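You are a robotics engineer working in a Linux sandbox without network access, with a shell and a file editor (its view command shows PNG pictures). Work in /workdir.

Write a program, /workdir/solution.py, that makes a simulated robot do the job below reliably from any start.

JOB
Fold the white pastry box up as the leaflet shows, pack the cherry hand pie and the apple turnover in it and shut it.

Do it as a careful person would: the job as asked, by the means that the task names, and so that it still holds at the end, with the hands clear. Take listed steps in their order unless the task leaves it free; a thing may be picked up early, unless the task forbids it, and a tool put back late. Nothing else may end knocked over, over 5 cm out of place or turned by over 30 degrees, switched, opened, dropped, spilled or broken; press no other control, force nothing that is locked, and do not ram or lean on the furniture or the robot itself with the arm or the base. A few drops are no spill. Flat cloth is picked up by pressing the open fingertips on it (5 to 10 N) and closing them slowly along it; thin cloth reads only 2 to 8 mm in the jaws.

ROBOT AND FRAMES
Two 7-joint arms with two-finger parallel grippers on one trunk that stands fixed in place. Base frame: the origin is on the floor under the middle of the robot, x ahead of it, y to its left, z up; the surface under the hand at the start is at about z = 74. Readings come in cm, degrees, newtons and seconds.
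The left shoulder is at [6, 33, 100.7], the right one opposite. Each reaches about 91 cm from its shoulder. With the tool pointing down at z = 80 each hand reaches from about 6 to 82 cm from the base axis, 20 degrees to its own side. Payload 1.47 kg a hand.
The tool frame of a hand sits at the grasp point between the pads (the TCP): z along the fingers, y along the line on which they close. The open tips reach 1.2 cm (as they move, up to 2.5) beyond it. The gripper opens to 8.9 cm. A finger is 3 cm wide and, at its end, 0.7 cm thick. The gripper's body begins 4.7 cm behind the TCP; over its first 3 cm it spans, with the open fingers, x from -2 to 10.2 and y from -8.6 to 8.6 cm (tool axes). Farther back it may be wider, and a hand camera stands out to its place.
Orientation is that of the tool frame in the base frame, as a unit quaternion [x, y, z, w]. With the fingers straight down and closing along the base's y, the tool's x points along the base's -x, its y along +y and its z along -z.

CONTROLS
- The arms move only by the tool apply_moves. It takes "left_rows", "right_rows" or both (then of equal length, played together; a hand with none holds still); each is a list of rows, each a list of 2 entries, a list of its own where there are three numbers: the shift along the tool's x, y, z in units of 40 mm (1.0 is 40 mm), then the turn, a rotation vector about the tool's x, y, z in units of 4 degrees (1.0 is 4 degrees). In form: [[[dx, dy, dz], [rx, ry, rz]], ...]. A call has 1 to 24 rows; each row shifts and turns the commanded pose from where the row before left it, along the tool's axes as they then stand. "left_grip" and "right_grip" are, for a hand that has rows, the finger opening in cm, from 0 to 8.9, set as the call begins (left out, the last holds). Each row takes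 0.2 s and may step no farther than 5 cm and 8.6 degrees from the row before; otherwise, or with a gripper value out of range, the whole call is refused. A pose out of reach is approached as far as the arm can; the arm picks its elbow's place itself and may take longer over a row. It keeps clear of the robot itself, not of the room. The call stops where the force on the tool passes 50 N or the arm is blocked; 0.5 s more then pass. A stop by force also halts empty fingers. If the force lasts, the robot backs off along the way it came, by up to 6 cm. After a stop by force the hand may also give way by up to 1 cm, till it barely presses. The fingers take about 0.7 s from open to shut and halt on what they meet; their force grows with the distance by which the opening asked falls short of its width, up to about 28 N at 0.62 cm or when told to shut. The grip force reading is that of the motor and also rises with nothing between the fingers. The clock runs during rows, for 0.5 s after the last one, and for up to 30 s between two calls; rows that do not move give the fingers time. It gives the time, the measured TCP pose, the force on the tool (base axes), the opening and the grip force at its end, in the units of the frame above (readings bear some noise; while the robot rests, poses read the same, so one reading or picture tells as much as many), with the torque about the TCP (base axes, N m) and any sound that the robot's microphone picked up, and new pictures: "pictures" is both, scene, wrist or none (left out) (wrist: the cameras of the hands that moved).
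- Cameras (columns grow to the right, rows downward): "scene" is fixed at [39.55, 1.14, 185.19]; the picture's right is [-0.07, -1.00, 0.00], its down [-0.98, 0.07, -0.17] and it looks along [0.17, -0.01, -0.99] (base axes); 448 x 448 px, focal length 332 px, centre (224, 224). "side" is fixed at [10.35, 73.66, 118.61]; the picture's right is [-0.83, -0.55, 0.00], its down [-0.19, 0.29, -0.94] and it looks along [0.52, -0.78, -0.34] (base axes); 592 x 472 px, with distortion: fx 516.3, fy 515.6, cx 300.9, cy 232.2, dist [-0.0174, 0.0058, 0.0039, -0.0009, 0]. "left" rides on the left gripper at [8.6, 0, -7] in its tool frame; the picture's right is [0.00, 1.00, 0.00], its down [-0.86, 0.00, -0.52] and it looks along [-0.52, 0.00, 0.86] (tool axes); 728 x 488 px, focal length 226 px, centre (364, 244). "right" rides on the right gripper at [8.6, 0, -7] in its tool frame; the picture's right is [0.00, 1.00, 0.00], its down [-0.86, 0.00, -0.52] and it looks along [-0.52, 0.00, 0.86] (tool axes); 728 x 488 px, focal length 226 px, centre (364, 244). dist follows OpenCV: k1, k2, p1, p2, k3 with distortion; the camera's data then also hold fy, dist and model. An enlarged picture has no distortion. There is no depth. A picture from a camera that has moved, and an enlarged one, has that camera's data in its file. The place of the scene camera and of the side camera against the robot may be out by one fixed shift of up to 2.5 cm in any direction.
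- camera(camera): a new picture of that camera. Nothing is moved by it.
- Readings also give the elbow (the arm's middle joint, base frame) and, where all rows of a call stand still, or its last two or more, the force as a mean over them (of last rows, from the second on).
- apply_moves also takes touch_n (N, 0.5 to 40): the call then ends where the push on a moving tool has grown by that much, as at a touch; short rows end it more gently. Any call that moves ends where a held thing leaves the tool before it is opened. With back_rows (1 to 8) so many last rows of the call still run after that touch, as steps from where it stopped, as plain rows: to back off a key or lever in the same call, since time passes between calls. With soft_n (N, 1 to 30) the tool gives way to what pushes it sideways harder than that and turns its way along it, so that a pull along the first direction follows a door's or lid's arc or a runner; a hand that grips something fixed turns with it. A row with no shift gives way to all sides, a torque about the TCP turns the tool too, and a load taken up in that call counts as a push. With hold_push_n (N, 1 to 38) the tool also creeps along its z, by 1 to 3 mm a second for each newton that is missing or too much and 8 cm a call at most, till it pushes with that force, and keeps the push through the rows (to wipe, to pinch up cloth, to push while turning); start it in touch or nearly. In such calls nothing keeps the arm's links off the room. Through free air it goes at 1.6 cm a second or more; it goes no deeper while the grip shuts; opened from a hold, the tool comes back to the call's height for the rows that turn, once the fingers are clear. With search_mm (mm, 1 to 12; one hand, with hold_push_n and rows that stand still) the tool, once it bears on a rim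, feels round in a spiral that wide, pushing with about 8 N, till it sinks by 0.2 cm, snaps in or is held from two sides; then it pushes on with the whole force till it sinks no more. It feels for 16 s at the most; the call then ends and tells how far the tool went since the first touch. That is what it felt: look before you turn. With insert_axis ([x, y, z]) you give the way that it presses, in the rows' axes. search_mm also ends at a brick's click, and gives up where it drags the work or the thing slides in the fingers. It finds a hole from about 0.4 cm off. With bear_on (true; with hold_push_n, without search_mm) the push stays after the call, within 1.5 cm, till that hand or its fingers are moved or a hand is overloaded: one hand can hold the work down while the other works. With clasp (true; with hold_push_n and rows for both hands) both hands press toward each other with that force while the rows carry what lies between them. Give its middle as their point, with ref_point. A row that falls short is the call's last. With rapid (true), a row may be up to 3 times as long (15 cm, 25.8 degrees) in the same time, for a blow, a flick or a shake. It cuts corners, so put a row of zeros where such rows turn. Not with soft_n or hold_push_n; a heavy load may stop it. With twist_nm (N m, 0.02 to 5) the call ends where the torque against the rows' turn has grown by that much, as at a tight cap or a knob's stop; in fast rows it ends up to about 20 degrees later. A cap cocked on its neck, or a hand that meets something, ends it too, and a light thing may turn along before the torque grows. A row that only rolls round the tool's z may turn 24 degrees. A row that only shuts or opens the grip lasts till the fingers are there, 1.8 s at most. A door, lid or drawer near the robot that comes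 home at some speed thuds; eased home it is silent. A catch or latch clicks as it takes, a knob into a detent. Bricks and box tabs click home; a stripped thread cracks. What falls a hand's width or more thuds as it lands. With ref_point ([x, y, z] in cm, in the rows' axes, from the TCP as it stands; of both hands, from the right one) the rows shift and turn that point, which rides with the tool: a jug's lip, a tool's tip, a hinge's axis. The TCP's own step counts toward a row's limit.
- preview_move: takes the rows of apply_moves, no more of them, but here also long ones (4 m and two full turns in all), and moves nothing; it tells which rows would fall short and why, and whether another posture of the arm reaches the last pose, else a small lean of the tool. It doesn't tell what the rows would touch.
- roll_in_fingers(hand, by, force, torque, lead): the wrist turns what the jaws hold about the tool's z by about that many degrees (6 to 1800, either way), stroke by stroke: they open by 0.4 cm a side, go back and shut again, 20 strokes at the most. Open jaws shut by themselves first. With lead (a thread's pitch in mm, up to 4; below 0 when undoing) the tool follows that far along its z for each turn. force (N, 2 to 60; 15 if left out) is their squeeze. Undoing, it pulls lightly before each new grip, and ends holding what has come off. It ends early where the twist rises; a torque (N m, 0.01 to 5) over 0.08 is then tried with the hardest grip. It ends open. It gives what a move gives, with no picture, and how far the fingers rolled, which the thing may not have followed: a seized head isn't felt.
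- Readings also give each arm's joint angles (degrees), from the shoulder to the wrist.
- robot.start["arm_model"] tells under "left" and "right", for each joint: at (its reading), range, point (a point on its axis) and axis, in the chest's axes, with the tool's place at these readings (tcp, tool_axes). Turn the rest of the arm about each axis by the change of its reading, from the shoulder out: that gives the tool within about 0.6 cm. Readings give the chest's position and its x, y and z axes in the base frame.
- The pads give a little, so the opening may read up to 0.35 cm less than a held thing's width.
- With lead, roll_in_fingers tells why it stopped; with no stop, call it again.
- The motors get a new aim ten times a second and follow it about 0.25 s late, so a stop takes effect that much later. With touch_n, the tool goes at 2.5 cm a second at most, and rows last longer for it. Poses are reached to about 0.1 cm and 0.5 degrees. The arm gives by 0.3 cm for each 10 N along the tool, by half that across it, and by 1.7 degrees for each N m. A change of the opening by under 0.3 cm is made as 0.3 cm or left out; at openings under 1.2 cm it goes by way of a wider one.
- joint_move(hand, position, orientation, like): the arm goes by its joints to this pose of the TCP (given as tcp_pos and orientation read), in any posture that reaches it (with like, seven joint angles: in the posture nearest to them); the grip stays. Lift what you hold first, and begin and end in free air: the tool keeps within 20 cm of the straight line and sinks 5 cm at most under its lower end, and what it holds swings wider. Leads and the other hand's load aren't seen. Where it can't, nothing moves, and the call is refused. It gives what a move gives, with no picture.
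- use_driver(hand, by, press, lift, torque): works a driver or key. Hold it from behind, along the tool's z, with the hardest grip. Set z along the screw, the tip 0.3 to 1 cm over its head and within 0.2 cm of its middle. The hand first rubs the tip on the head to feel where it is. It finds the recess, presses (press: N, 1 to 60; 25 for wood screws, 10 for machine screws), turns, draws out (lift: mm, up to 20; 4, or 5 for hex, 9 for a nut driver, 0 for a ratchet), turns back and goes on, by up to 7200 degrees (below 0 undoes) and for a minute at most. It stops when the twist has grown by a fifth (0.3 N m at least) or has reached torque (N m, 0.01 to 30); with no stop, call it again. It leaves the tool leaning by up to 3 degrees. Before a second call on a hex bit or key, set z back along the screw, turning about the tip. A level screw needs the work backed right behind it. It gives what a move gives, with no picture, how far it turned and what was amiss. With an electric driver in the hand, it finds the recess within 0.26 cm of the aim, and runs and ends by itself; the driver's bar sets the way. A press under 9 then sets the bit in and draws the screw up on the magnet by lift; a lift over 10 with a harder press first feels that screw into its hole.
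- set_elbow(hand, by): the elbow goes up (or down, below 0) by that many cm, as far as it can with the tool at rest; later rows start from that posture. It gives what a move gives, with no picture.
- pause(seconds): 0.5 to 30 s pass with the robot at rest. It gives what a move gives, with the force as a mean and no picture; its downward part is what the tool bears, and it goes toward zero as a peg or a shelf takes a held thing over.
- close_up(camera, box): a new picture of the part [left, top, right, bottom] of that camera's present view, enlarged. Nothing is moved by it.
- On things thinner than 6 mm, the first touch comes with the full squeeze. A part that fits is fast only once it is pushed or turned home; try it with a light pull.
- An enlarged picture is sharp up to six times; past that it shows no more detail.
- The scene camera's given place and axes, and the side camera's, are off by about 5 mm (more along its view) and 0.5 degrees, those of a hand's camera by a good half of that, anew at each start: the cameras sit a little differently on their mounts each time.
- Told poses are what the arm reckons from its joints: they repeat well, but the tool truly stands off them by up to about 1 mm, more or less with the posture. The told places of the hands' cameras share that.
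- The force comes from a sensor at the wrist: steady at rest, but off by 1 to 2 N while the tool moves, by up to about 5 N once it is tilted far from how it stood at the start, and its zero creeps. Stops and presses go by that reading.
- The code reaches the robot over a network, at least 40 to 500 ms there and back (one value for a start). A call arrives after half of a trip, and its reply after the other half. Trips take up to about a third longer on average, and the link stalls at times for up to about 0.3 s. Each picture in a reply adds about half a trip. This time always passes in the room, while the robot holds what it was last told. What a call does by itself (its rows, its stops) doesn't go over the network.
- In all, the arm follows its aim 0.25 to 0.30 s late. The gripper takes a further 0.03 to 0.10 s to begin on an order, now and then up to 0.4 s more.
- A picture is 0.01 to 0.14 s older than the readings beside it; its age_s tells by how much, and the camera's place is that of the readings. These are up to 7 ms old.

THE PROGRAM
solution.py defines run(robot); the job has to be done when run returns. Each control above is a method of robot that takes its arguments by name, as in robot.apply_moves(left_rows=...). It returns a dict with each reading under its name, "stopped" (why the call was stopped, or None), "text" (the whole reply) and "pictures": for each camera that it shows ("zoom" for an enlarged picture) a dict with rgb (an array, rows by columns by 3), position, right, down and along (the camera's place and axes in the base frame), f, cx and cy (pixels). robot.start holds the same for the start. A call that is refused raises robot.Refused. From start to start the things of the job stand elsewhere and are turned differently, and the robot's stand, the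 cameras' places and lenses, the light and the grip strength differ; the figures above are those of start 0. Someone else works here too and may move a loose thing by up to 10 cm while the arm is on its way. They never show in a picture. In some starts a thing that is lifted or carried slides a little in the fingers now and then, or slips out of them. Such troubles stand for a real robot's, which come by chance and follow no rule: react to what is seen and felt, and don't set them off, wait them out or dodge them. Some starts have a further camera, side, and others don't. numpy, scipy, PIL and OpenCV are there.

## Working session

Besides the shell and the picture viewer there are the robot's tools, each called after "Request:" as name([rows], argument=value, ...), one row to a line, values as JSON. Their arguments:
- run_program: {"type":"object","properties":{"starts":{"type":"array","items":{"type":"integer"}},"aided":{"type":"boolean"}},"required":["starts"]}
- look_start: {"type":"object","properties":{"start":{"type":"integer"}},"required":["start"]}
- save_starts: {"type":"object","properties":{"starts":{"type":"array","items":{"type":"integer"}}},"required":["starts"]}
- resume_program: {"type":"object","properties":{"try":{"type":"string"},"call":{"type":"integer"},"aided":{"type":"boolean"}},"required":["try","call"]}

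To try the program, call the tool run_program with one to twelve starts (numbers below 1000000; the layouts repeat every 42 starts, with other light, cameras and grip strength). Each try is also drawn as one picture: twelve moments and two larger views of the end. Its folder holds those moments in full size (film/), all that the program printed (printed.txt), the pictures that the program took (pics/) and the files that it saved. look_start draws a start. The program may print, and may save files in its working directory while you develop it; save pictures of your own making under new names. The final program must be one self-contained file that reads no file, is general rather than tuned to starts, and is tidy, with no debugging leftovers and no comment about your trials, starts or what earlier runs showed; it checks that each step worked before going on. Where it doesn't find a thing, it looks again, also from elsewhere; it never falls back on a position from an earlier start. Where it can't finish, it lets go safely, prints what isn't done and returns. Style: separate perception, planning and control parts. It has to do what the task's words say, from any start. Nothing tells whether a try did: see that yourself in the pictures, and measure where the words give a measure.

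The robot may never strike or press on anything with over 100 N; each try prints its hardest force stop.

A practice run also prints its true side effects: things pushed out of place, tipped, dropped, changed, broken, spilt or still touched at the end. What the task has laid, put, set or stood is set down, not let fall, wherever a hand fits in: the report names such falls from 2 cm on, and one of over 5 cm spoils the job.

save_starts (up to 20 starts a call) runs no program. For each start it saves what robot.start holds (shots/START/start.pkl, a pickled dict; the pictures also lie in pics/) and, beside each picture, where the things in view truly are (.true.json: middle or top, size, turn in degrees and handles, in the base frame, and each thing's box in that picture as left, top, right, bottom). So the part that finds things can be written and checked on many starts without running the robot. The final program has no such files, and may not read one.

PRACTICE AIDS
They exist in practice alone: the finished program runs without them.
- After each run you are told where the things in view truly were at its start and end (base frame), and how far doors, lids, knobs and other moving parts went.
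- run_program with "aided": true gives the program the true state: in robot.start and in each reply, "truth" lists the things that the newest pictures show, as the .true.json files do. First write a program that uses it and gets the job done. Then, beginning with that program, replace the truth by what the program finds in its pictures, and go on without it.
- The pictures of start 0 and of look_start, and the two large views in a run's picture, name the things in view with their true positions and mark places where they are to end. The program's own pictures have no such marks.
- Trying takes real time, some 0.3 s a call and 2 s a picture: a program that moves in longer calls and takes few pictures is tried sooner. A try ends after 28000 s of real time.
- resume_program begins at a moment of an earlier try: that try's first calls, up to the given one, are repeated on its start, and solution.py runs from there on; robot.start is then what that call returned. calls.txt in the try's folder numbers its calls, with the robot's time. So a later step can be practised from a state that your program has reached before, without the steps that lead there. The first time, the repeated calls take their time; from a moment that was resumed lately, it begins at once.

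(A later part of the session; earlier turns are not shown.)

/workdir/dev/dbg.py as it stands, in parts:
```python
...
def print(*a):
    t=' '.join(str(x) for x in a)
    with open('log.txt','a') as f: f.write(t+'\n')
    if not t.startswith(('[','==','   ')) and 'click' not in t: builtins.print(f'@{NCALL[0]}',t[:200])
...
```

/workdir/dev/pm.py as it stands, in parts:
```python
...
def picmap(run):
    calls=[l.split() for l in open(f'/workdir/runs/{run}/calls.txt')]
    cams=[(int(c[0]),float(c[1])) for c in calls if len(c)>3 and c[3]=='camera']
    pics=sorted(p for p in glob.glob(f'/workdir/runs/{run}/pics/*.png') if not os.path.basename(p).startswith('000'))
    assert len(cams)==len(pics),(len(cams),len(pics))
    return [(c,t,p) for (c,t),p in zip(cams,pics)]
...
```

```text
truly, parts that move: white pastry box right back ear turns from 90 (shut) to 0 (open) degrees: 0 at the start, -81.7 to 167.4 on the way, 89.7 at the end; white pastry box right lid wing turns from 90 (shut) to 0 (open) degrees: 0 at the start, 0 to 171 on the way, 94 at the end; white pastry box right side turns from 90 (shut) to 0 (open) degrees: 0 at the start, 0 to 164.3 on the way, 89.5 at the end; white pastry box back wall turns from 90 (shut) to 0 (open) degrees: -0 at the start, -0 to 90.5 on the way, 87.9 at the end; white pastry box inner wall turns from 90 (shut) to 0 (open) degrees: -0 at the start, -0 to 134.2 on the way, 93.9 at the end; white pastry box wall top turns from 90 (shut) to 0 (open) degrees: -0 at the start, -0.1 to 88.4 on the way, 85.3 at the end; white pastry box right front ear turns from 90 (shut) to 0 (open) degrees: -0 at the start, -77.7 to 147.7 on the way, 89.6 at the end; white pastry box lid turns from 90 (shut) to 0 (open) degrees: 0 at the start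, -2.2 to 93.9 on the way, 93.9 at the end
The box is folded, packed and shut.

start 459: the program ran to its end; ended at 964 s after 452 calls; force stops 0; side effects: none; picture: runs/090_start459/film.png
truly, at the start (base frame, cm): white pastry box middle [52.7, 4.6, 74.1], turned 27.0 degrees; cherry hand pie middle [55.4, 42.8, 75.0], turned 33.0 degrees; white pastry box inside top [52.6, 4.7, 74.2], turned 27.0 degrees; apple turnover middle [50.9, -39.9, 75.0], turned -81.0 degrees; white pastry box lid middle [42.4, 25.2, 74.1], turned to 0.0 degrees (shut 90.0, open 0.0); white pastry box right lid wing middle [51.9, 30.4, 74.1], turned to 0.0 degrees (shut 90.0, open 0.0); white pastry box lid flap middle [37.5, 34.9, 74.1], turned to 0.0 degrees (shut 90.0, open 0.0); white pastry box back wall middle [47.4, 15.1, 74.1], turned to -0.0 degrees (shut 90.0, open 0.0); white pastry box right back ear middle [58.0, 20.3, 74.1], turned to 0.0 degrees (shut 90.0, open 0.0); white pastry box left lid wing middle [32.4, 20.6, 74.1], turned to 0.0 degrees (shut 90.0, open 0.0); white pastry box left front ear middle [47.3, -11.1, 74.1], turned to -0.0 degrees (shut 90.0, open 0.0); white pastry box left back ear middle [36.9, 9.7, 74.1], turned to 0.0 degrees (shut 90.0, open 0.0); white pastry box left side middle [42.1, -0.7, 74.1], turned to 0.0 degrees (shut 90.0, open 0.0); white pastry box front wall middle [57.9, -5.8, 74.1], turned to -0.0 degrees (shut 90.0, open 0.0); white pastry box wall top middle [59.2, -8.4, 74.1], turned to -0.0 degrees (shut 90.0, open 0.0); white pastry box inner wall middle [60.5, -11.0, 74.1], turned to -0.0 degrees (shut 90.0, open 0.0)
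truly, at the end (base frame, cm): white pastry box middle [43.7, -6.5, 74.1], turned -1.0 degrees; cherry hand pie middle [47.5, -7.2, 75.2], turned 89.0 degrees; white pastry box inside top [43.7, -6.4, 74.2], turned -1.0 degrees; apple turnover middle [40.3, -7.2, 75.2], turned -91.0 degrees; white pastry box wall top middle [43.6, -15.3, 79.5], turned to 86.7 degrees (shut 90.0, open 0.0); white pastry box back wall middle [43.9, 2.6, 76.8], turned to 87.8 degrees (shut 90.0, open 0.0); white pastry box front wall middle [43.6, -15.5, 76.8], turned to 89.5 degrees (shut 90.0, open 0.0); white pastry box inner wall middle [43.6, -15.0, 76.9], turned to 92.5 degrees (shut 90.0, open 0.0); white pastry box left back ear middle [37.7, 2.3, 76.7], turned to 89.6 degrees (shut 90.0, open 0.0); white pastry box lid flap middle [43.6, -14.6, 77.0], turned to 87.1 degrees (shut 90.0, open 0.0); white pastry box left front ear middle [37.5, -15.1, 76.7], turned to 89.6 degrees (shut 90.0, open 0.0); white pastry box right back ear middle [50.1, 2.1, 76.8], turned to 89.6 degrees (shut 90.0, open 0.0); white pastry box right front ear middle [49.8, -15.3, 76.8], turned to 89.6 degrees (shut 90.0, open 0.0); white pastry box lid middle [43.8, -5.9, 79.4], turned to 92.8 degrees (shut 90.0, open 0.0); white pastry box left lid wing middle [35.1, -6.2, 77.2], turned to 93.7 degrees (shut 90.0, open 0.0); white pastry box left side middle [34.7, -6.3, 76.8], turned to 91.3 degrees (shut 90.0, open 0.0)
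truly, parts that move: white pastry box lid turns from 90 (shut) to 0 (open) degrees: 0 at the start, -2.1 to 92.8 on the way, 92.8 at the end; white pastry box right lid wing turns from 90 (shut) to 0 (open) degrees: 0 at the start, -0.3 to 172 on the way, 94.5 at the end; white pastry box lid flap turns from 90 (shut) to 0 (open) degrees: 0 at the start, 0 to 109.5 on the way, 87.1 at the end; white pastry box back wall turns from 90 (shut) to 0 (open) degrees: -0 at the start, -0.3 to 90.5 on the way, 87.8 at the end; white pastry box right back ear turns from 90 (shut) to 0 (open) degrees: 0 at the start, -75.1 to 167.3 on the way, 89.6 at the end; white pastry box left lid wing turns from 90 (shut) to 0 (open) degrees: 0 at the start, 0 to 170.1 on the way, 93.7 at the end; white pastry box left front ear turns from 90 (shut) to 0 (open) degrees: -0 at the start, -79.4 to 142 on the way, 89.6 at the end; white pastry box left back ear turns from 90 (shut) to 0 (open) degrees: 0 at the start, -82 to 164.4 on the way, 89.6 at the end
The box is folded, packed and shut.

start 460: the program ran to its end; ended at 996 s after 446 calls; force stops 0; side effects: none; picture: runs/090_start460/film.png
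truly, at the start (base frame, cm): white pastry box middle [63.6, -3.7, 74.1], turned 35.0 degrees; cherry hand pie middle [74.2, 30.4, 75.0], turned 90.0 degrees; white pastry box inside top [63.5, -3.6, 74.2], turned 35.0 degrees; apple turnover middle [75.6, -32.0, 75.0], turned -165.0 degrees
truly, at the end (base frame, cm): white pastry box middle [48.5, -1.8, 74.1], turned 0.0 degrees; cherry hand pie middle [51.9, -2.6, 75.2], turned 90.0 degrees; white pastry box inside top [48.5, -1.7, 74.2], turned 0.0 degrees; apple turnover middle [44.8, -2.6, 75.2], turned -90.0 degrees; white pastry box wall top middle [48.5, -10.6, 79.5], turned to 85.5 degrees (shut 90.0, open 0.0); white pastry box back wall middle [48.4, 7.2, 76.8], turned to 87.8 degrees (shut 90.0, open 0.0); white pastry box front wall middle [48.5, -10.8, 76.8], turned to 89.5 degrees (shut 90.0, open 0.0); white pastry box lid flap middle [48.5, -10.0, 77.1], turned to 87.3 degrees (shut 90.0, open 0.0); white pastry box inner wall middle [48.5, -10.3, 76.9], turned to 93.7 degrees (shut 90.0, open 0.0); white pastry box left back ear middle [42.3, 6.9, 76.7], turned to 90.0 degrees (shut 90.0, open 0.0); white pastry box left front ear middle [42.4, -10.6, 76.7], turned to 89.6 degrees (shut 90.0, open 0.0); white pastry box right back ear middle [54.7, 6.9, 76.8], turned to 89.6 degrees (shut 90.0, open 0.0); white pastry box right front ear middle [54.7, -10.6, 76.8], turned to 89.6 degrees (shut 90.0, open 0.0); white pastry box lid middle [48.5, -1.3, 79.4], turned to 92.6 degrees (shut 90.0, open 0.0); white pastry box left lid wing middle [39.9, -1.7, 77.3], turned to 94.0 degrees (shut 90.0, open 0.0); white pastry box left side middle [39.4, -1.9, 76.8], turned to 91.2 degrees (shut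 90.0, open 0.0)
truly, parts that move: white pastry box lid flap turns from 90 (shut) to 0 (open) degrees: 0 at the start, 0 to 109.6 on the way, 87.3 at the end; white pastry box lid turns from 90 (shut) to 0 (open) degrees: 0 at the start, -2.2 to 92.6 on the way, 92.6 at the end; white pastry box right lid wing turns from 90 (shut) to 0 (open) degrees: 0 at the start, -0.2 to 172 on the way, 96.2 at the end; white pastry box left front ear turns from 90 (shut) to 0 (open) degrees: -0 at the start, -77.9 to 147.5 on the way, 89.6 at the end; white pastry box left lid wing turns from 90 (shut) to 0 (open) degrees: 0 at the start, 0 to 169.9 on the way, 94 at the end; white pastry box left side turns from 90 (shut) to 0 (open) degrees: 0 at the start, -0.1 to 164.3 on the way, 91.2 at the end; white pastry box back wall turns from 90 (shut) to 0 (open) degrees: -0 at the start, -0 to 90.5 on the way, 87.8 at the end; white pastry box left back ear turns from 90 (shut) to 0 (open) degrees: 0 at the start, -81.9 to 166.6 on the way, 90 at the end
The box is folded, packed and shut.

start 462: the program ran to its end; ended at 1088 s after 433 calls; force stops 0; side effects: none; picture: runs/090_start462/film.png
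truly, at the start (base frame, cm): white pastry box middle [57.7, -13.8, 74.1], turned 58.0 degrees; cherry hand pie middle [71.8, 32.7, 75.0], turned -139.0 degrees; white pastry box inside top [57.6, -13.7, 74.2], turned 58.0 degrees; apple turnover middle [54.7, -45.5, 75.0], turned 65.0 degrees; white pastry box left back ear middle [41.7, -17.6, 74.1], turned to 0.0 degrees (shut 90.0, open 0.0); white pastry box left side middle [51.5, -23.8, 74.1], turned to 0.0 degrees (shut 90.0, open 0.0); white pastry box left lid wing middle [32.1, -10.7, 74.1], turned to 0.0 degrees (shut 90.0, open 0.0); white pastry box back wall middle [47.8, -7.6, 74.1], turned to 0.0 degrees (shut 90.0, open 0.0); white pastry box lid middle [38.2, -1.6, 74.1], turned to -0.0 degrees (shut 90.0, open 0.0); white pastry box left front ear middle [61.4, -29.9, 74.1], turned to -0.0 degrees (shut 90.0, open 0.0); white pastry box front wall middle [67.7, -19.9, 74.1], turned to -0.0 degrees (shut 90.0, open 0.0); white pastry box right back ear middle [54.1, 2.4, 74.1], turned to 0.0 degrees (shut 90.0, open 0.0); white pastry box lid flap middle [29.0, 4.1, 74.1], turned to -0.0 degrees (shut 90.0, open 0.0); white pastry box wall top middle [70.2, -21.5, 74.1], turned to 0.0 degrees (shut 90.0, open 0.0); white pastry box right side middle [64.0, -3.7, 74.1], turned to -0.0 degrees (shut 90.0, open 0.0); white pastry box right lid wing middle [43.6, 7.8, 74.1], turned to 0.0 degrees (shut 90.0, open 0.0)
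truly, at the end (base frame, cm): white pastry box middle [48.1, -2.5, 74.1], turned 0.0 degrees; cherry hand pie middle [51.9, -3.8, 75.2], turned -90.0 degrees; white pastry box inside top [48.1, -2.4, 74.2], turned 0.0 degrees; apple turnover middle [44.8, -3.3, 75.2], turned 90.0 degrees; white pastry box wall top middle [48.1, -11.3, 79.5], turned to 85.9 degrees (shut 90.0, open 0.0); white pastry box back wall middle [48.1, 6.6, 76.8], turned to 87.9 degrees (shut 90.0, open 0.0); white pastry box front wall middle [48.1, -11.5, 76.8], turned to 89.5 degrees (shut 90.0, open 0.0); white pastry box inner wall middle [48.1, -11.0, 76.9], turned to 93.3 degrees (shut 90.0, open 0.0); white pastry box left back ear middle [41.9, 6.2, 76.7], turned to 89.8 degrees (shut 90.0, open 0.0); white pastry box lid flap middle [48.1, -10.6, 76.8], turned to 86.4 degrees (shut 90.0, open 0.0); white pastry box left front ear middle [42.0, -11.3, 76.7], turned to 89.6 degrees (shut 90.0, open 0.0); white pastry box right back ear middle [54.3, 6.3, 76.8], turned to 89.5 degrees (shut 90.0, open 0.0); white pastry box right front ear middle [54.3, -11.2, 76.8], turned to 89.6 degrees (shut 90.0, open 0.0); white pastry box lid middle [48.1, -1.9, 79.3], turned to 93.5 degrees (shut 90.0, open 0.0); white pastry box left lid wing middle [39.5, -2.3, 77.1], turned to 94.3 degrees (shut 90.0, open 0.0); white pastry box left side middle [39.1, -2.5, 76.8], turned to 91.2 degrees (shut 90.0, open 0.0)
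truly, parts that move: white pastry box left back ear turns from 90 (shut) to 0 (open) degrees: 0 at the start, -80.8 to 165.1 on the way, 89.8 at the end; white pastry box left side turns from 90 (shut) to 0 (open) degrees: 0 at the start, 0 to 164 on the way, 91.2 at the end; white pastry box left lid wing turns from 90 (shut) to 0 (open) degrees: 0 at the start, 0 to 170.3 on the way, 94.3 at the end; white pastry box back wall turns from 90 (shut) to 0 (open) degrees: 0 at the start, 0 to 90.5 on the way, 87.9 at the end; white pastry box lid turns from 90 (shut) to 0 (open) degrees: -0 at the start, -2.1 to 93.5 on the way, 93.5 at the end; white pastry box left front ear turns from 90 (shut) to 0 (open) degrees: -0 at the start, -77 to 144.5 on the way, 89.6 at the end; white pastry box front wall turns from 90 (shut) to 0 (open) degrees: -0 at the start, -0.1 to 90.6 on the way, 89.5 at the end; white pastry box right back ear turns from 90 (shut) to 0 (open) degrees: 0 at the start, -73.9 to 167.5 on the way, 89.5 at the end
Trying again, as the box moved away under the hand.
The box is folded, packed and shut.

start 464: the program ran to its end; ended at 1023 s after 458 calls; force stops 0; side effects: none; picture: runs/090_start464/film.png
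truly, at the start (base frame, cm): white pastry box middle [54.3, -4.6, 74.1], turned 180.0 degrees; cherry hand pie middle [88.2, 31.3, 75.0], turned -24.0 degrees; white pastry box inside top [54.3, -4.7, 74.2], turned 180.0 degrees; apple turnover middle [65.3, -50.1, 75.0], turned 3.0 degrees; white pastry box lid middle [54.2, -27.6, 74.1], turned to 0.0 degrees (shut 90.0, open 0.0); white pastry box lid flap middle [54.1, -38.5, 74.1], turned to 0.0 degrees (shut 90.0, open 0.0); white pastry box left lid wing middle [65.1, -28.0, 74.1], turned to 0.0 degrees (shut 90.0, open 0.0); white pastry box right lid wing middle [43.3, -27.9, 74.1], turned to 0.0 degrees (shut 90.0, open 0.0); white pastry box back wall middle [54.2, -16.3, 74.1], turned to -0.0 degrees (shut 90.0, open 0.0); white pastry box left back ear middle [66.0, -16.3, 74.1], turned to 0.0 degrees (shut 90.0, open 0.0); white pastry box right back ear middle [42.5, -16.1, 74.1], turned to 0.0 degrees (shut 90.0, open 0.0); white pastry box left side middle [66.1, -4.7, 74.1], turned to -0.0 degrees (shut 90.0, open 0.0); white pastry box right side middle [42.5, -4.5, 74.1], turned to -0.0 degrees (shut 90.0, open 0.0)
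truly, at the end (base frame, cm): white pastry box middle [52.1, -2.4, 74.1], turned 175.0 degrees; cherry hand pie middle [48.4, -1.3, 75.2], turned 85.0 degrees; white pastry box inside top [52.1, -2.5, 74.2], turned 175.0 degrees; apple turnover middle [55.6, -1.9, 75.2], turned 86.0 degrees; white pastry box wall top middle [52.8, 6.3, 79.5], turned to 84.1 degrees (shut 90.0, open 0.0); white pastry box back wall middle [51.4, -11.4, 76.8], turned to 87.9 degrees (shut 90.0, open 0.0); white pastry box front wall middle [52.9, 6.5, 76.8], turned to 89.5 degrees (shut 90.0, open 0.0); white pastry box right back ear middle [45.2, -10.6, 76.8], turned to 89.5 degrees (shut 90.0, open 0.0); white pastry box inner wall middle [52.8, 6.0, 76.9], turned to 95.1 degrees (shut 90.0, open 0.0); white pastry box lid flap middle [52.8, 5.7, 76.8], turned to 86.5 degrees (shut 90.0, open 0.0); white pastry box right front ear middle [46.7, 6.8, 76.8], turned to 89.6 degrees (shut 90.0, open 0.0); white pastry box left back ear middle [57.6, -11.6, 76.8], turned to 89.5 degrees (shut 90.0, open 0.0); white pastry box left front ear middle [59.0, 5.8, 76.8], turned to 89.6 degrees (shut 90.0, open 0.0); white pastry box lid middle [52.1, -3.0, 79.3], turned to 93.5 degrees (shut 90.0, open 0.0); white pastry box right lid wing middle [43.5, -1.9, 77.1], turned to 93.5 degrees (shut 90.0, open 0.0); white pastry box right side middle [43.0, -1.6, 76.8], turned to 89.6 degrees (shut 90.0, open 0.0)
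truly, parts that move: white pastry box lid turns from 90 (shut) to 0 (open) degrees: 0 at the start, -2.1 to 93.5 on the way, 93.5 at the end; white pastry box lid flap turns from 90 (shut) to 0 (open) degrees: 0 at the start, 0 to 110 on the way, 86.5 at the end; white pastry box left lid wing turns from 90 (shut) to 0 (open) degrees: 0 at the start, 0 to 172 on the way, 95.8 at the end; white pastry box right lid wing turns from 90 (shut) to 0 (open) degrees: 0 at the start, 0 to 169.6 on the way, 93.5 at the end; white pastry box back wall turns from 90 (shut) to 0 (open) degrees: -0 at the start, -0 to 90.5 on the way, 87.9 at the end; white pastry box left back ear turns from 90 (shut) to 0 (open) degrees: 0 at the start, -76.1 to 164.8 on the way, 89.5 at the end; white pastry box right back ear turns from 90 (shut) to 0 (open) degrees: 0 at the start, -79.8 to 165 on the way, 89.5 at the end; white pastry box left side turns from 90 (shut) to 0 (open) degrees: -0 at the start, -0 to 162.7 on the way, 89.6 at the end
The cherry hand pie was not carried all the way, as it slipped out of the fingers.
The box is folded, packed and shut.

start 466: the program ran to its end; ended at 906 s after 424 calls; force stops 0; side effects: none; picture: runs/090_start466/film.png
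truly, at the start (base frame, cm): white pastry box middle [57.3, 5.6, 74.1], turned 1.0 degrees; cherry hand pie middle [65.4, 49.8, 75.0], turned 150.0 degrees; white pastry box inside top [57.3, 5.7, 74.2], turned 1.0 degrees; apple turnover middle [78.4, -24.9, 75.0], turned -129.0 degrees; white pastry box left back ear middle [45.2, 16.9, 74.1], turned to 0.0 degrees (shut 90.0, open 0.0); white pastry box left lid wing middle [45.8, 28.7, 74.1], turned to 0.0 degrees (shut 90.0, open 0.0); white pastry box back wall middle [57.0, 17.3, 74.1], turned to -0.0 degrees (shut 90.0, open 0.0); white pastry box lid middle [56.7, 28.6, 74.1], turned to 0.0 degrees (shut 90.0, open 0.0); white pastry box left side middle [45.5, 5.3, 74.1], turned to 0.0 degrees (shut 90.0, open 0.0); white pastry box lid flap middle [56.5, 39.4, 74.1], turned to 0.0 degrees (shut 90.0, open 0.0); white pastry box right lid wing middle [67.6, 29.2, 74.1], turned to 0.0 degrees (shut 90.0, open 0.0); white pastry box right back ear middle [68.8, 17.5, 74.1], turned to 0.0 degrees (shut 90.0, open 0.0); white pastry box left front ear middle [45.8, -6.3, 74.1], turned to -0.0 degrees (shut 90.0, open 0.0); white pastry box right side middle [69.1, 5.9, 74.1], turned to 0.0 degrees (shut 90.0, open 0.0)
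truly, at the end (base frame, cm): white pastry box middle [48.6, -2.2, 74.1], turned 0.0 degrees; cherry hand pie middle [52.1, -2.7, 75.2], turned 90.0 degrees; white pastry box inside top [48.6, -2.1, 74.2], turned 0.0 degrees; apple turnover middle [44.9, -2.8, 75.2], turned -90.0 degrees; white pastry box wall top middle [48.6, -11.0, 79.5], turned to 85.7 degrees (shut 90.0, open 0.0); white pastry box back wall middle [48.5, 6.9, 76.8], turned to 87.8 degrees (shut 90.0, open 0.0); white pastry box front wall middle [48.6, -11.2, 76.8], turned to 89.5 degrees (shut 90.0, open 0.0); white pastry box left back ear middle [42.2, 6.5, 76.8], turned to 89.6 degrees (shut 90.0, open 0.0); white pastry box inner wall middle [48.6, -10.7, 76.9], turned to 93.5 degrees (shut 90.0, open 0.0); white pastry box lid flap middle [48.6, -10.3, 77.0], turned to 87.0 degrees (shut 90.0, open 0.0); white pastry box left front ear middle [42.4, -11.0, 76.8], turned to 89.6 degrees (shut 90.0, open 0.0); white pastry box right back ear middle [54.7, 6.6, 76.8], turned to 89.6 degrees (shut 90.0, open 0.0); white pastry box right front ear middle [54.8, -10.9, 76.8], turned to 89.6 degrees (shut 90.0, open 0.0); white pastry box lid middle [48.6, -1.7, 79.4], turned to 92.9 degrees (shut 90.0, open 0.0); white pastry box left lid wing middle [40.0, -2.1, 77.2], turned to 94.3 degrees (shut 90.0, open 0.0); white pastry box left side middle [39.4, -2.3, 76.8], turned to 89.3 degrees (shut 90.0, open 0.0)
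truly, parts that move: white pastry box left back ear turns from 90 (shut) to 0 (open) degrees: 0 at the start, -81.2 to 165.2 on the way, 89.6 at the end; white pastry box left lid wing turns from 90 (shut) to 0 (open) degrees: 0 at the start, 0 to 172 on the way, 94.3 at the end; white pastry box back wall turns from 90 (shut) to 0 (open) degrees: -0 at the start, -0 to 90.5 on the way, 87.8 at the end; white pastry box lid turns from 90 (shut) to 0 (open) degrees: 0 at the start, -2.2 to 92.9 on the way, 92.9 at the end; white pastry box left side turns from 90 (shut) to 0 (open) degrees: 0 at the start, 0 to 164.1 on the way, 89.3 at the end; white pastry box lid flap turns from 90 (shut) to 0 (open) degrees: 0 at the start, 0 to 109.3 on the way, 87 at the end; white pastry box right lid wing turns from 90 (shut) to 0 (open) degrees: 0 at the start, 0 to 172 on the way, 95.2 at the end; white pastry box right back ear turns from 90 (shut) to 0 (open) degrees: 0 at the start, -75.6 to 164.9 on the way, 89.6 at the end
The box is folded, packed and shut.

start 472: the program ran to its end; ended at 933 s after 445 calls; force stops 0; side effects: none; picture: runs/090_start472/film.png
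truly, at the start (base frame, cm): white pastry box middle [50.2, 2.2, 74.1], turned 34.0 degrees; cherry hand pie middle [60.7, 31.5, 75.0], turned 36.0 degrees; white pastry box inside top [50.2, 2.3, 74.2], turned 34.0 degrees; apple turnover middle [77.6, -24.8, 75.0], turned -15.0 degrees; white pastry box back wall middle [43.8, 11.9, 74.1], turned to -0.0 degrees (shut 90.0, open 0.0); white pastry box lid middle [37.5, 21.3, 74.1], turned to -0.0 degrees (shut 90.0, open 0.0); white pastry box right back ear middle [53.6, 18.4, 74.1], turned to 0.0 degrees (shut 90.0, open 0.0); white pastry box right lid wing middle [46.3, 27.7, 74.1], turned to 0.0 degrees (shut 90.0, open 0.0); white pastry box left lid wing middle [28.2, 15.6, 74.1], turned to 0.0 degrees (shut 90.0, open 0.0); white pastry box left back ear middle [34.0, 5.3, 74.1], turned to 0.0 degrees (shut 90.0, open 0.0); white pastry box lid flap middle [31.5, 30.4, 74.1], turned to 0.0 degrees (shut 90.0, open 0.0); white pastry box right side middle [60.1, 8.7, 74.1], turned to -0.0 degrees (shut 90.0, open 0.0); white pastry box left side middle [40.4, -4.4, 74.1], turned to 0.0 degrees (shut 90.0, open 0.0); white pastry box front wall middle [56.7, -7.5, 74.1], turned to -0.0 degrees (shut 90.0, open 0.0); white pastry box right front ear middle [66.5, -1.0, 74.1], turned to -0.0 degrees (shut 90.0, open 0.0); white pastry box wall top middle [58.4, -10.0, 74.1], turned to -0.0 degrees (shut 90.0, open 0.0)
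truly, at the end (base frame, cm): white pastry box middle [43.9, -6.0, 74.1], turned 0.0 degrees; cherry hand pie middle [47.4, -6.5, 75.2], turned 91.0 degrees; white pastry box inside top [43.9, -5.8, 74.2], turned 0.0 degrees; apple turnover middle [40.2, -6.8, 75.2], turned -90.0 degrees; white pastry box wall top middle [43.9, -14.7, 79.5], turned to 86.5 degrees (shut 90.0, open 0.0); white pastry box back wall middle [43.9, 3.1, 76.8], turned to 87.8 degrees (shut 90.0, open 0.0); white pastry box front wall middle [43.9, -14.9, 76.8], turned to 89.5 degrees (shut 90.0, open 0.0); white pastry box left back ear middle [37.7, 2.8, 76.7], turned to 89.6 degrees (shut 90.0, open 0.0); white pastry box inner wall middle [43.9, -14.4, 76.9], turned to 92.7 degrees (shut 90.0, open 0.0); white pastry box lid flap middle [43.9, -14.1, 76.9], turned to 86.9 degrees (shut 90.0, open 0.0); white pastry box left front ear middle [37.7, -14.7, 76.7], turned to 89.6 degrees (shut 90.0, open 0.0); white pastry box right back ear middle [50.1, 2.8, 76.8], turned to 89.6 degrees (shut 90.0, open 0.0); white pastry box right front ear middle [50.1, -14.7, 76.8], turned to 89.6 degrees (shut 90.0, open 0.0); white pastry box lid middle [43.9, -5.4, 79.4], turned to 93.0 degrees (shut 90.0, open 0.0); white pastry box left lid wing middle [35.2, -5.8, 77.2], turned to 93.2 degrees (shut 90.0, open 0.0); white pastry box left side middle [34.8, -6.0, 76.8], turned to 90.8 degrees (shut 90.0, open 0.0)
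truly, parts that move: white pastry box back wall turns from 90 (shut) to 0 (open) degrees: -0 at the start, -0 to 90.5 on the way, 87.8 at the end; white pastry box lid turns from 90 (shut) to 0 (open) degrees: -0 at the start, -2 to 93 on the way, 93 at the end; white pastry box right back ear turns from 90 (shut) to 0 (open) degrees: 0 at the start, -78.3 to 165 on the way, 89.6 at the end; white pastry box right lid wing turns from 90 (shut) to 0 (open) degrees: 0 at the start, 0 to 172 on the way, 95 at the end; white pastry box left lid wing turns from 90 (shut) to 0 (open) degrees: 0 at the start, 0 to 168.8 on the way, 93.2 at the end; white pastry box left back ear turns from 90 (shut) to 0 (open) degrees: 0 at the start, -82 to 166.3 on the way, 89.6 at the end; white pastry box lid flap turns from 90 (shut) to 0 (open) degrees: 0 at the start, 0 to 110.2 on the way, 86.9 at the end; white pastry box right side turns from 90 (shut) to 0 (open) degrees: -0 at the start, -0 to 163.3 on the way, 89.3 at the end
The box is folded, packed and shut.
```

```bash
cd /workdir; python3 - <<'E'
import sys; sys.path.insert(0,'dev')
from pm import picmap
from PIL import Image, ImageDraw
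import glob, os
ds=sorted(glob.glob('runs/090_*'))
W=Image.new('RGB',(6*260,4*200))
for i,d in enumerate(ds):
    pm=picmap(os.path.basename(d))
    side='left' if 'left' in pm[-1][2] else 'right'
    own=[p for c,t,p in pm if side in os.path.basename(p)]
    for k,p in enumerate((own[-3],own[-1])):
        im=Image.open(p).convert('RGB')
        im=im.crop((20,40,360,300) if side=='right' else (368,40,708,300)).resize((260,200))
        ImageDraw.Draw(im).text((4,4),d[-3:]+(' packed',' end')[k],fill='yellow')
        W.paste(im,(((i%3)*2+k)*260,(i//3)*200))
W.save('/tmp/ends090.png')
# where the slips and the retry lie
for run in ('090_start456','090_start464','090_start462'):
    pm=picmap(run)
    print(run,[(c,round(t),os.path.basename(p)[4:-4]) for c,t,p in pm if (c>330 and run!='090_start462')][:45])
E
cmp solution.py dev/solution_088.py && cmp solution.py runs/090_start472/solution.py && echo "solution.py is the tested file"; grep -n -i -E "truth|open\(|pickle|start [0-9]|debug|TODO" solution.py | head
```

```text
090_start456 [(331, 809, 'right'), (340, 830, 'left'), (341, 830, 'right'), (356, 885, 'left'), (357, 885, 'right'), (359, 890, 'left'), (360, 891, 'right'), (361, 892, 'scene'), (364, 899, 'left'), (380, 932, 'left'), (383, 939, 'left'), (384, 940, 'right'), (386, 943, 'left'), (387, 944, 'right'), (388, 944, 'scene'), (391, 950, 'right'), (410, 980, 'right'), (412, 985, 'left'), (413, 986, 'right'), (415, 989, 'left'), (416, 990, 'right'), (417, 990, 'scene'), (420, 996, 'right'), (437, 1033, 'right'), (439, 1038, 'left'), (440, 1039, 'right'), (442, 1041, 'left'), (443, 1041, 'right'), (463, 1097, 'left'), (464, 1098, 'right'), (465, 1101, 'left')]
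090_start464 [(331, 766, 'left'), (332, 766, 'right'), (347, 818, 'left'), (348, 818, 'right'), (350, 824, 'left'), (351, 824, 'right'), (352, 825, 'scene'), (355, 830, 'left'), (375, 860, 'left'), (378, 866, 'left'), (379, 867, 'right'), (381, 869, 'left'), (382, 870, 'right'), (383, 870, 'scene'), (386, 876, 'left'), (402, 906, 'left'), (405, 913, 'left'), (406, 913, 'right'), (408, 916, 'left'), (409, 917, 'right'), (410, 917, 'scene'), (413, 922, 'right'), (430, 957, 'right'), (432, 962, 'left'), (433, 962, 'right'), (435, 963, 'left'), (436, 964, 'right'), (456, 1020, 'left'), (457, 1020, 'right'), (458, 1022, 'left')]
090_start462 []
solution.py is the tested file
```

View /tmp/ends090.png

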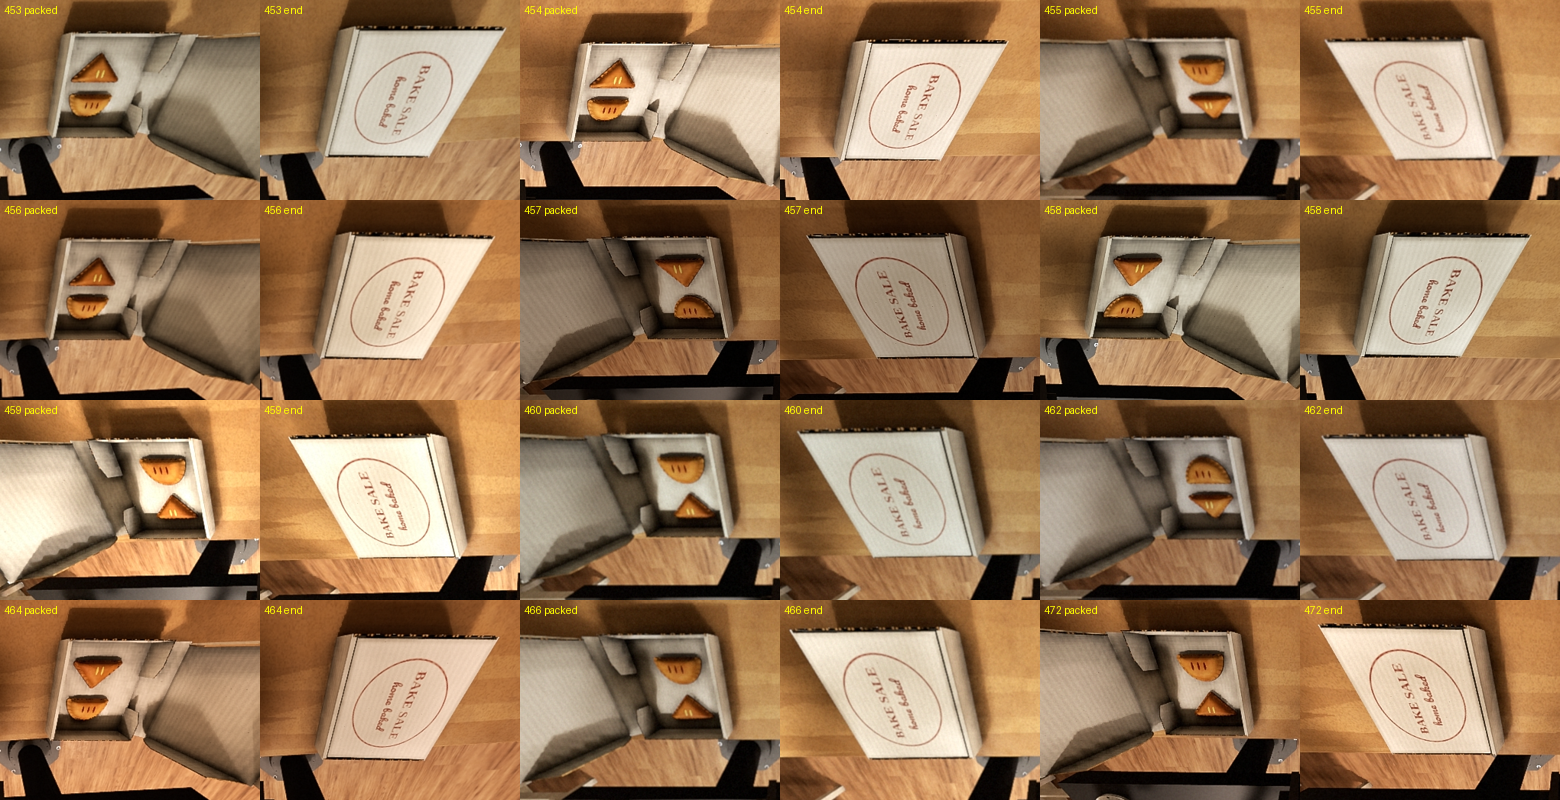

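```bash
cd /workdir; python3 - <<'E'
import sys; sys.path.insert(0,'dev')
from pm import picmap
from PIL import Image, ImageDraw
import os
sel={'089_start449':(28,47,49,64),'090_start456':(391,410,417,437),'090_start464':(355,375,383,402)}
W=Image.new('RGB',(4*300,3*200))
for r,(run,cs) in enumerate(sel.items()):
    pm={c:p for c,t,p in picmap(run)}
    for k,c in enumerate(cs):
        im=Image.open(pm[c]).convert('RGB'); im.thumbnail((300,200)); ImageDraw.Draw(im).text((4,4),f'{run[-3:]} call {c}',fill='yellow'); W.paste(im,(k*300,r*200))
W.save('/tmp/slips.png')
E
python3 dev/pm.py 090_start462 28 62 /tmp/r462.png 6; python3 -c "
from PIL import Image
a=Image.open('/tmp/slips.png');b=Image.open('/tmp/r462.png');b.thumbnail((1200,600))
W=Image.new('RGB',(1200,600+b.height));W.paste(a,(0,0));W.paste(b,(0,600));W.save('/tmp/ev.png')"
```

```text
(no output)
```

View /tmp/ev.png

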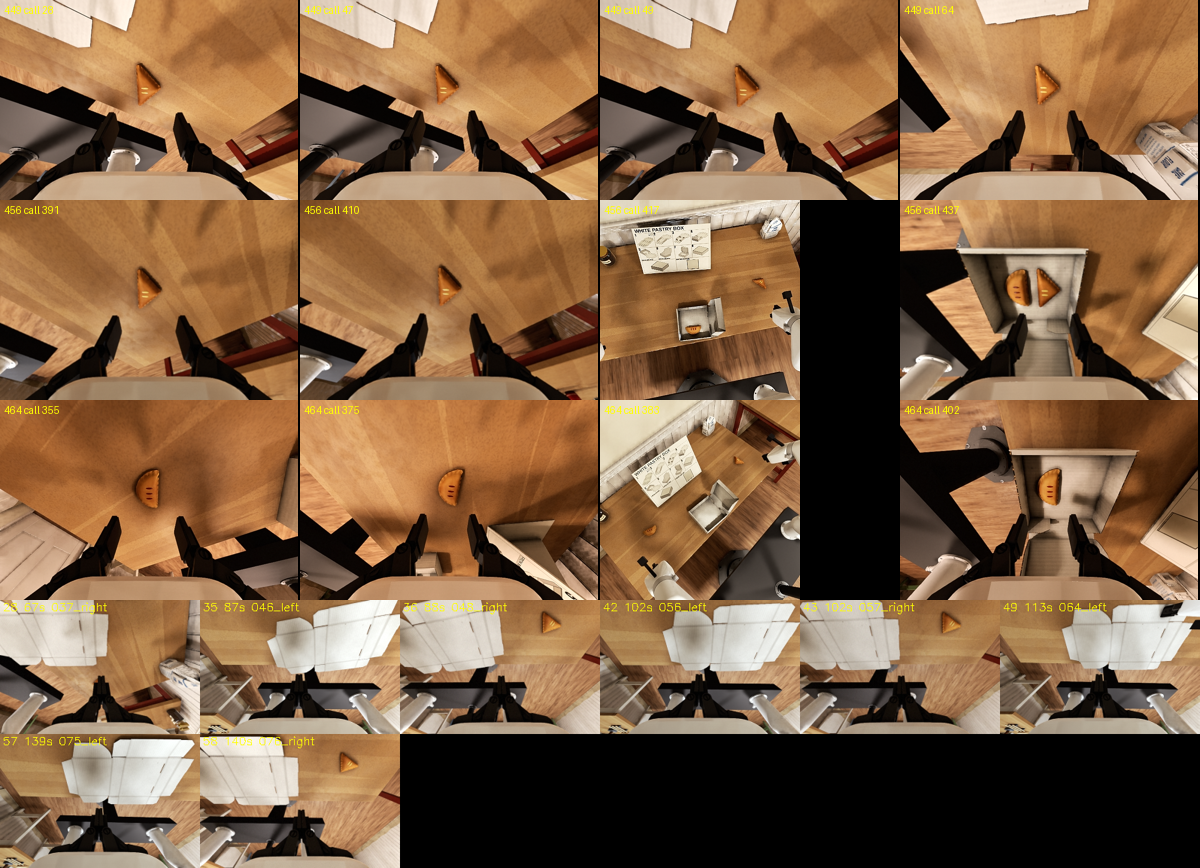

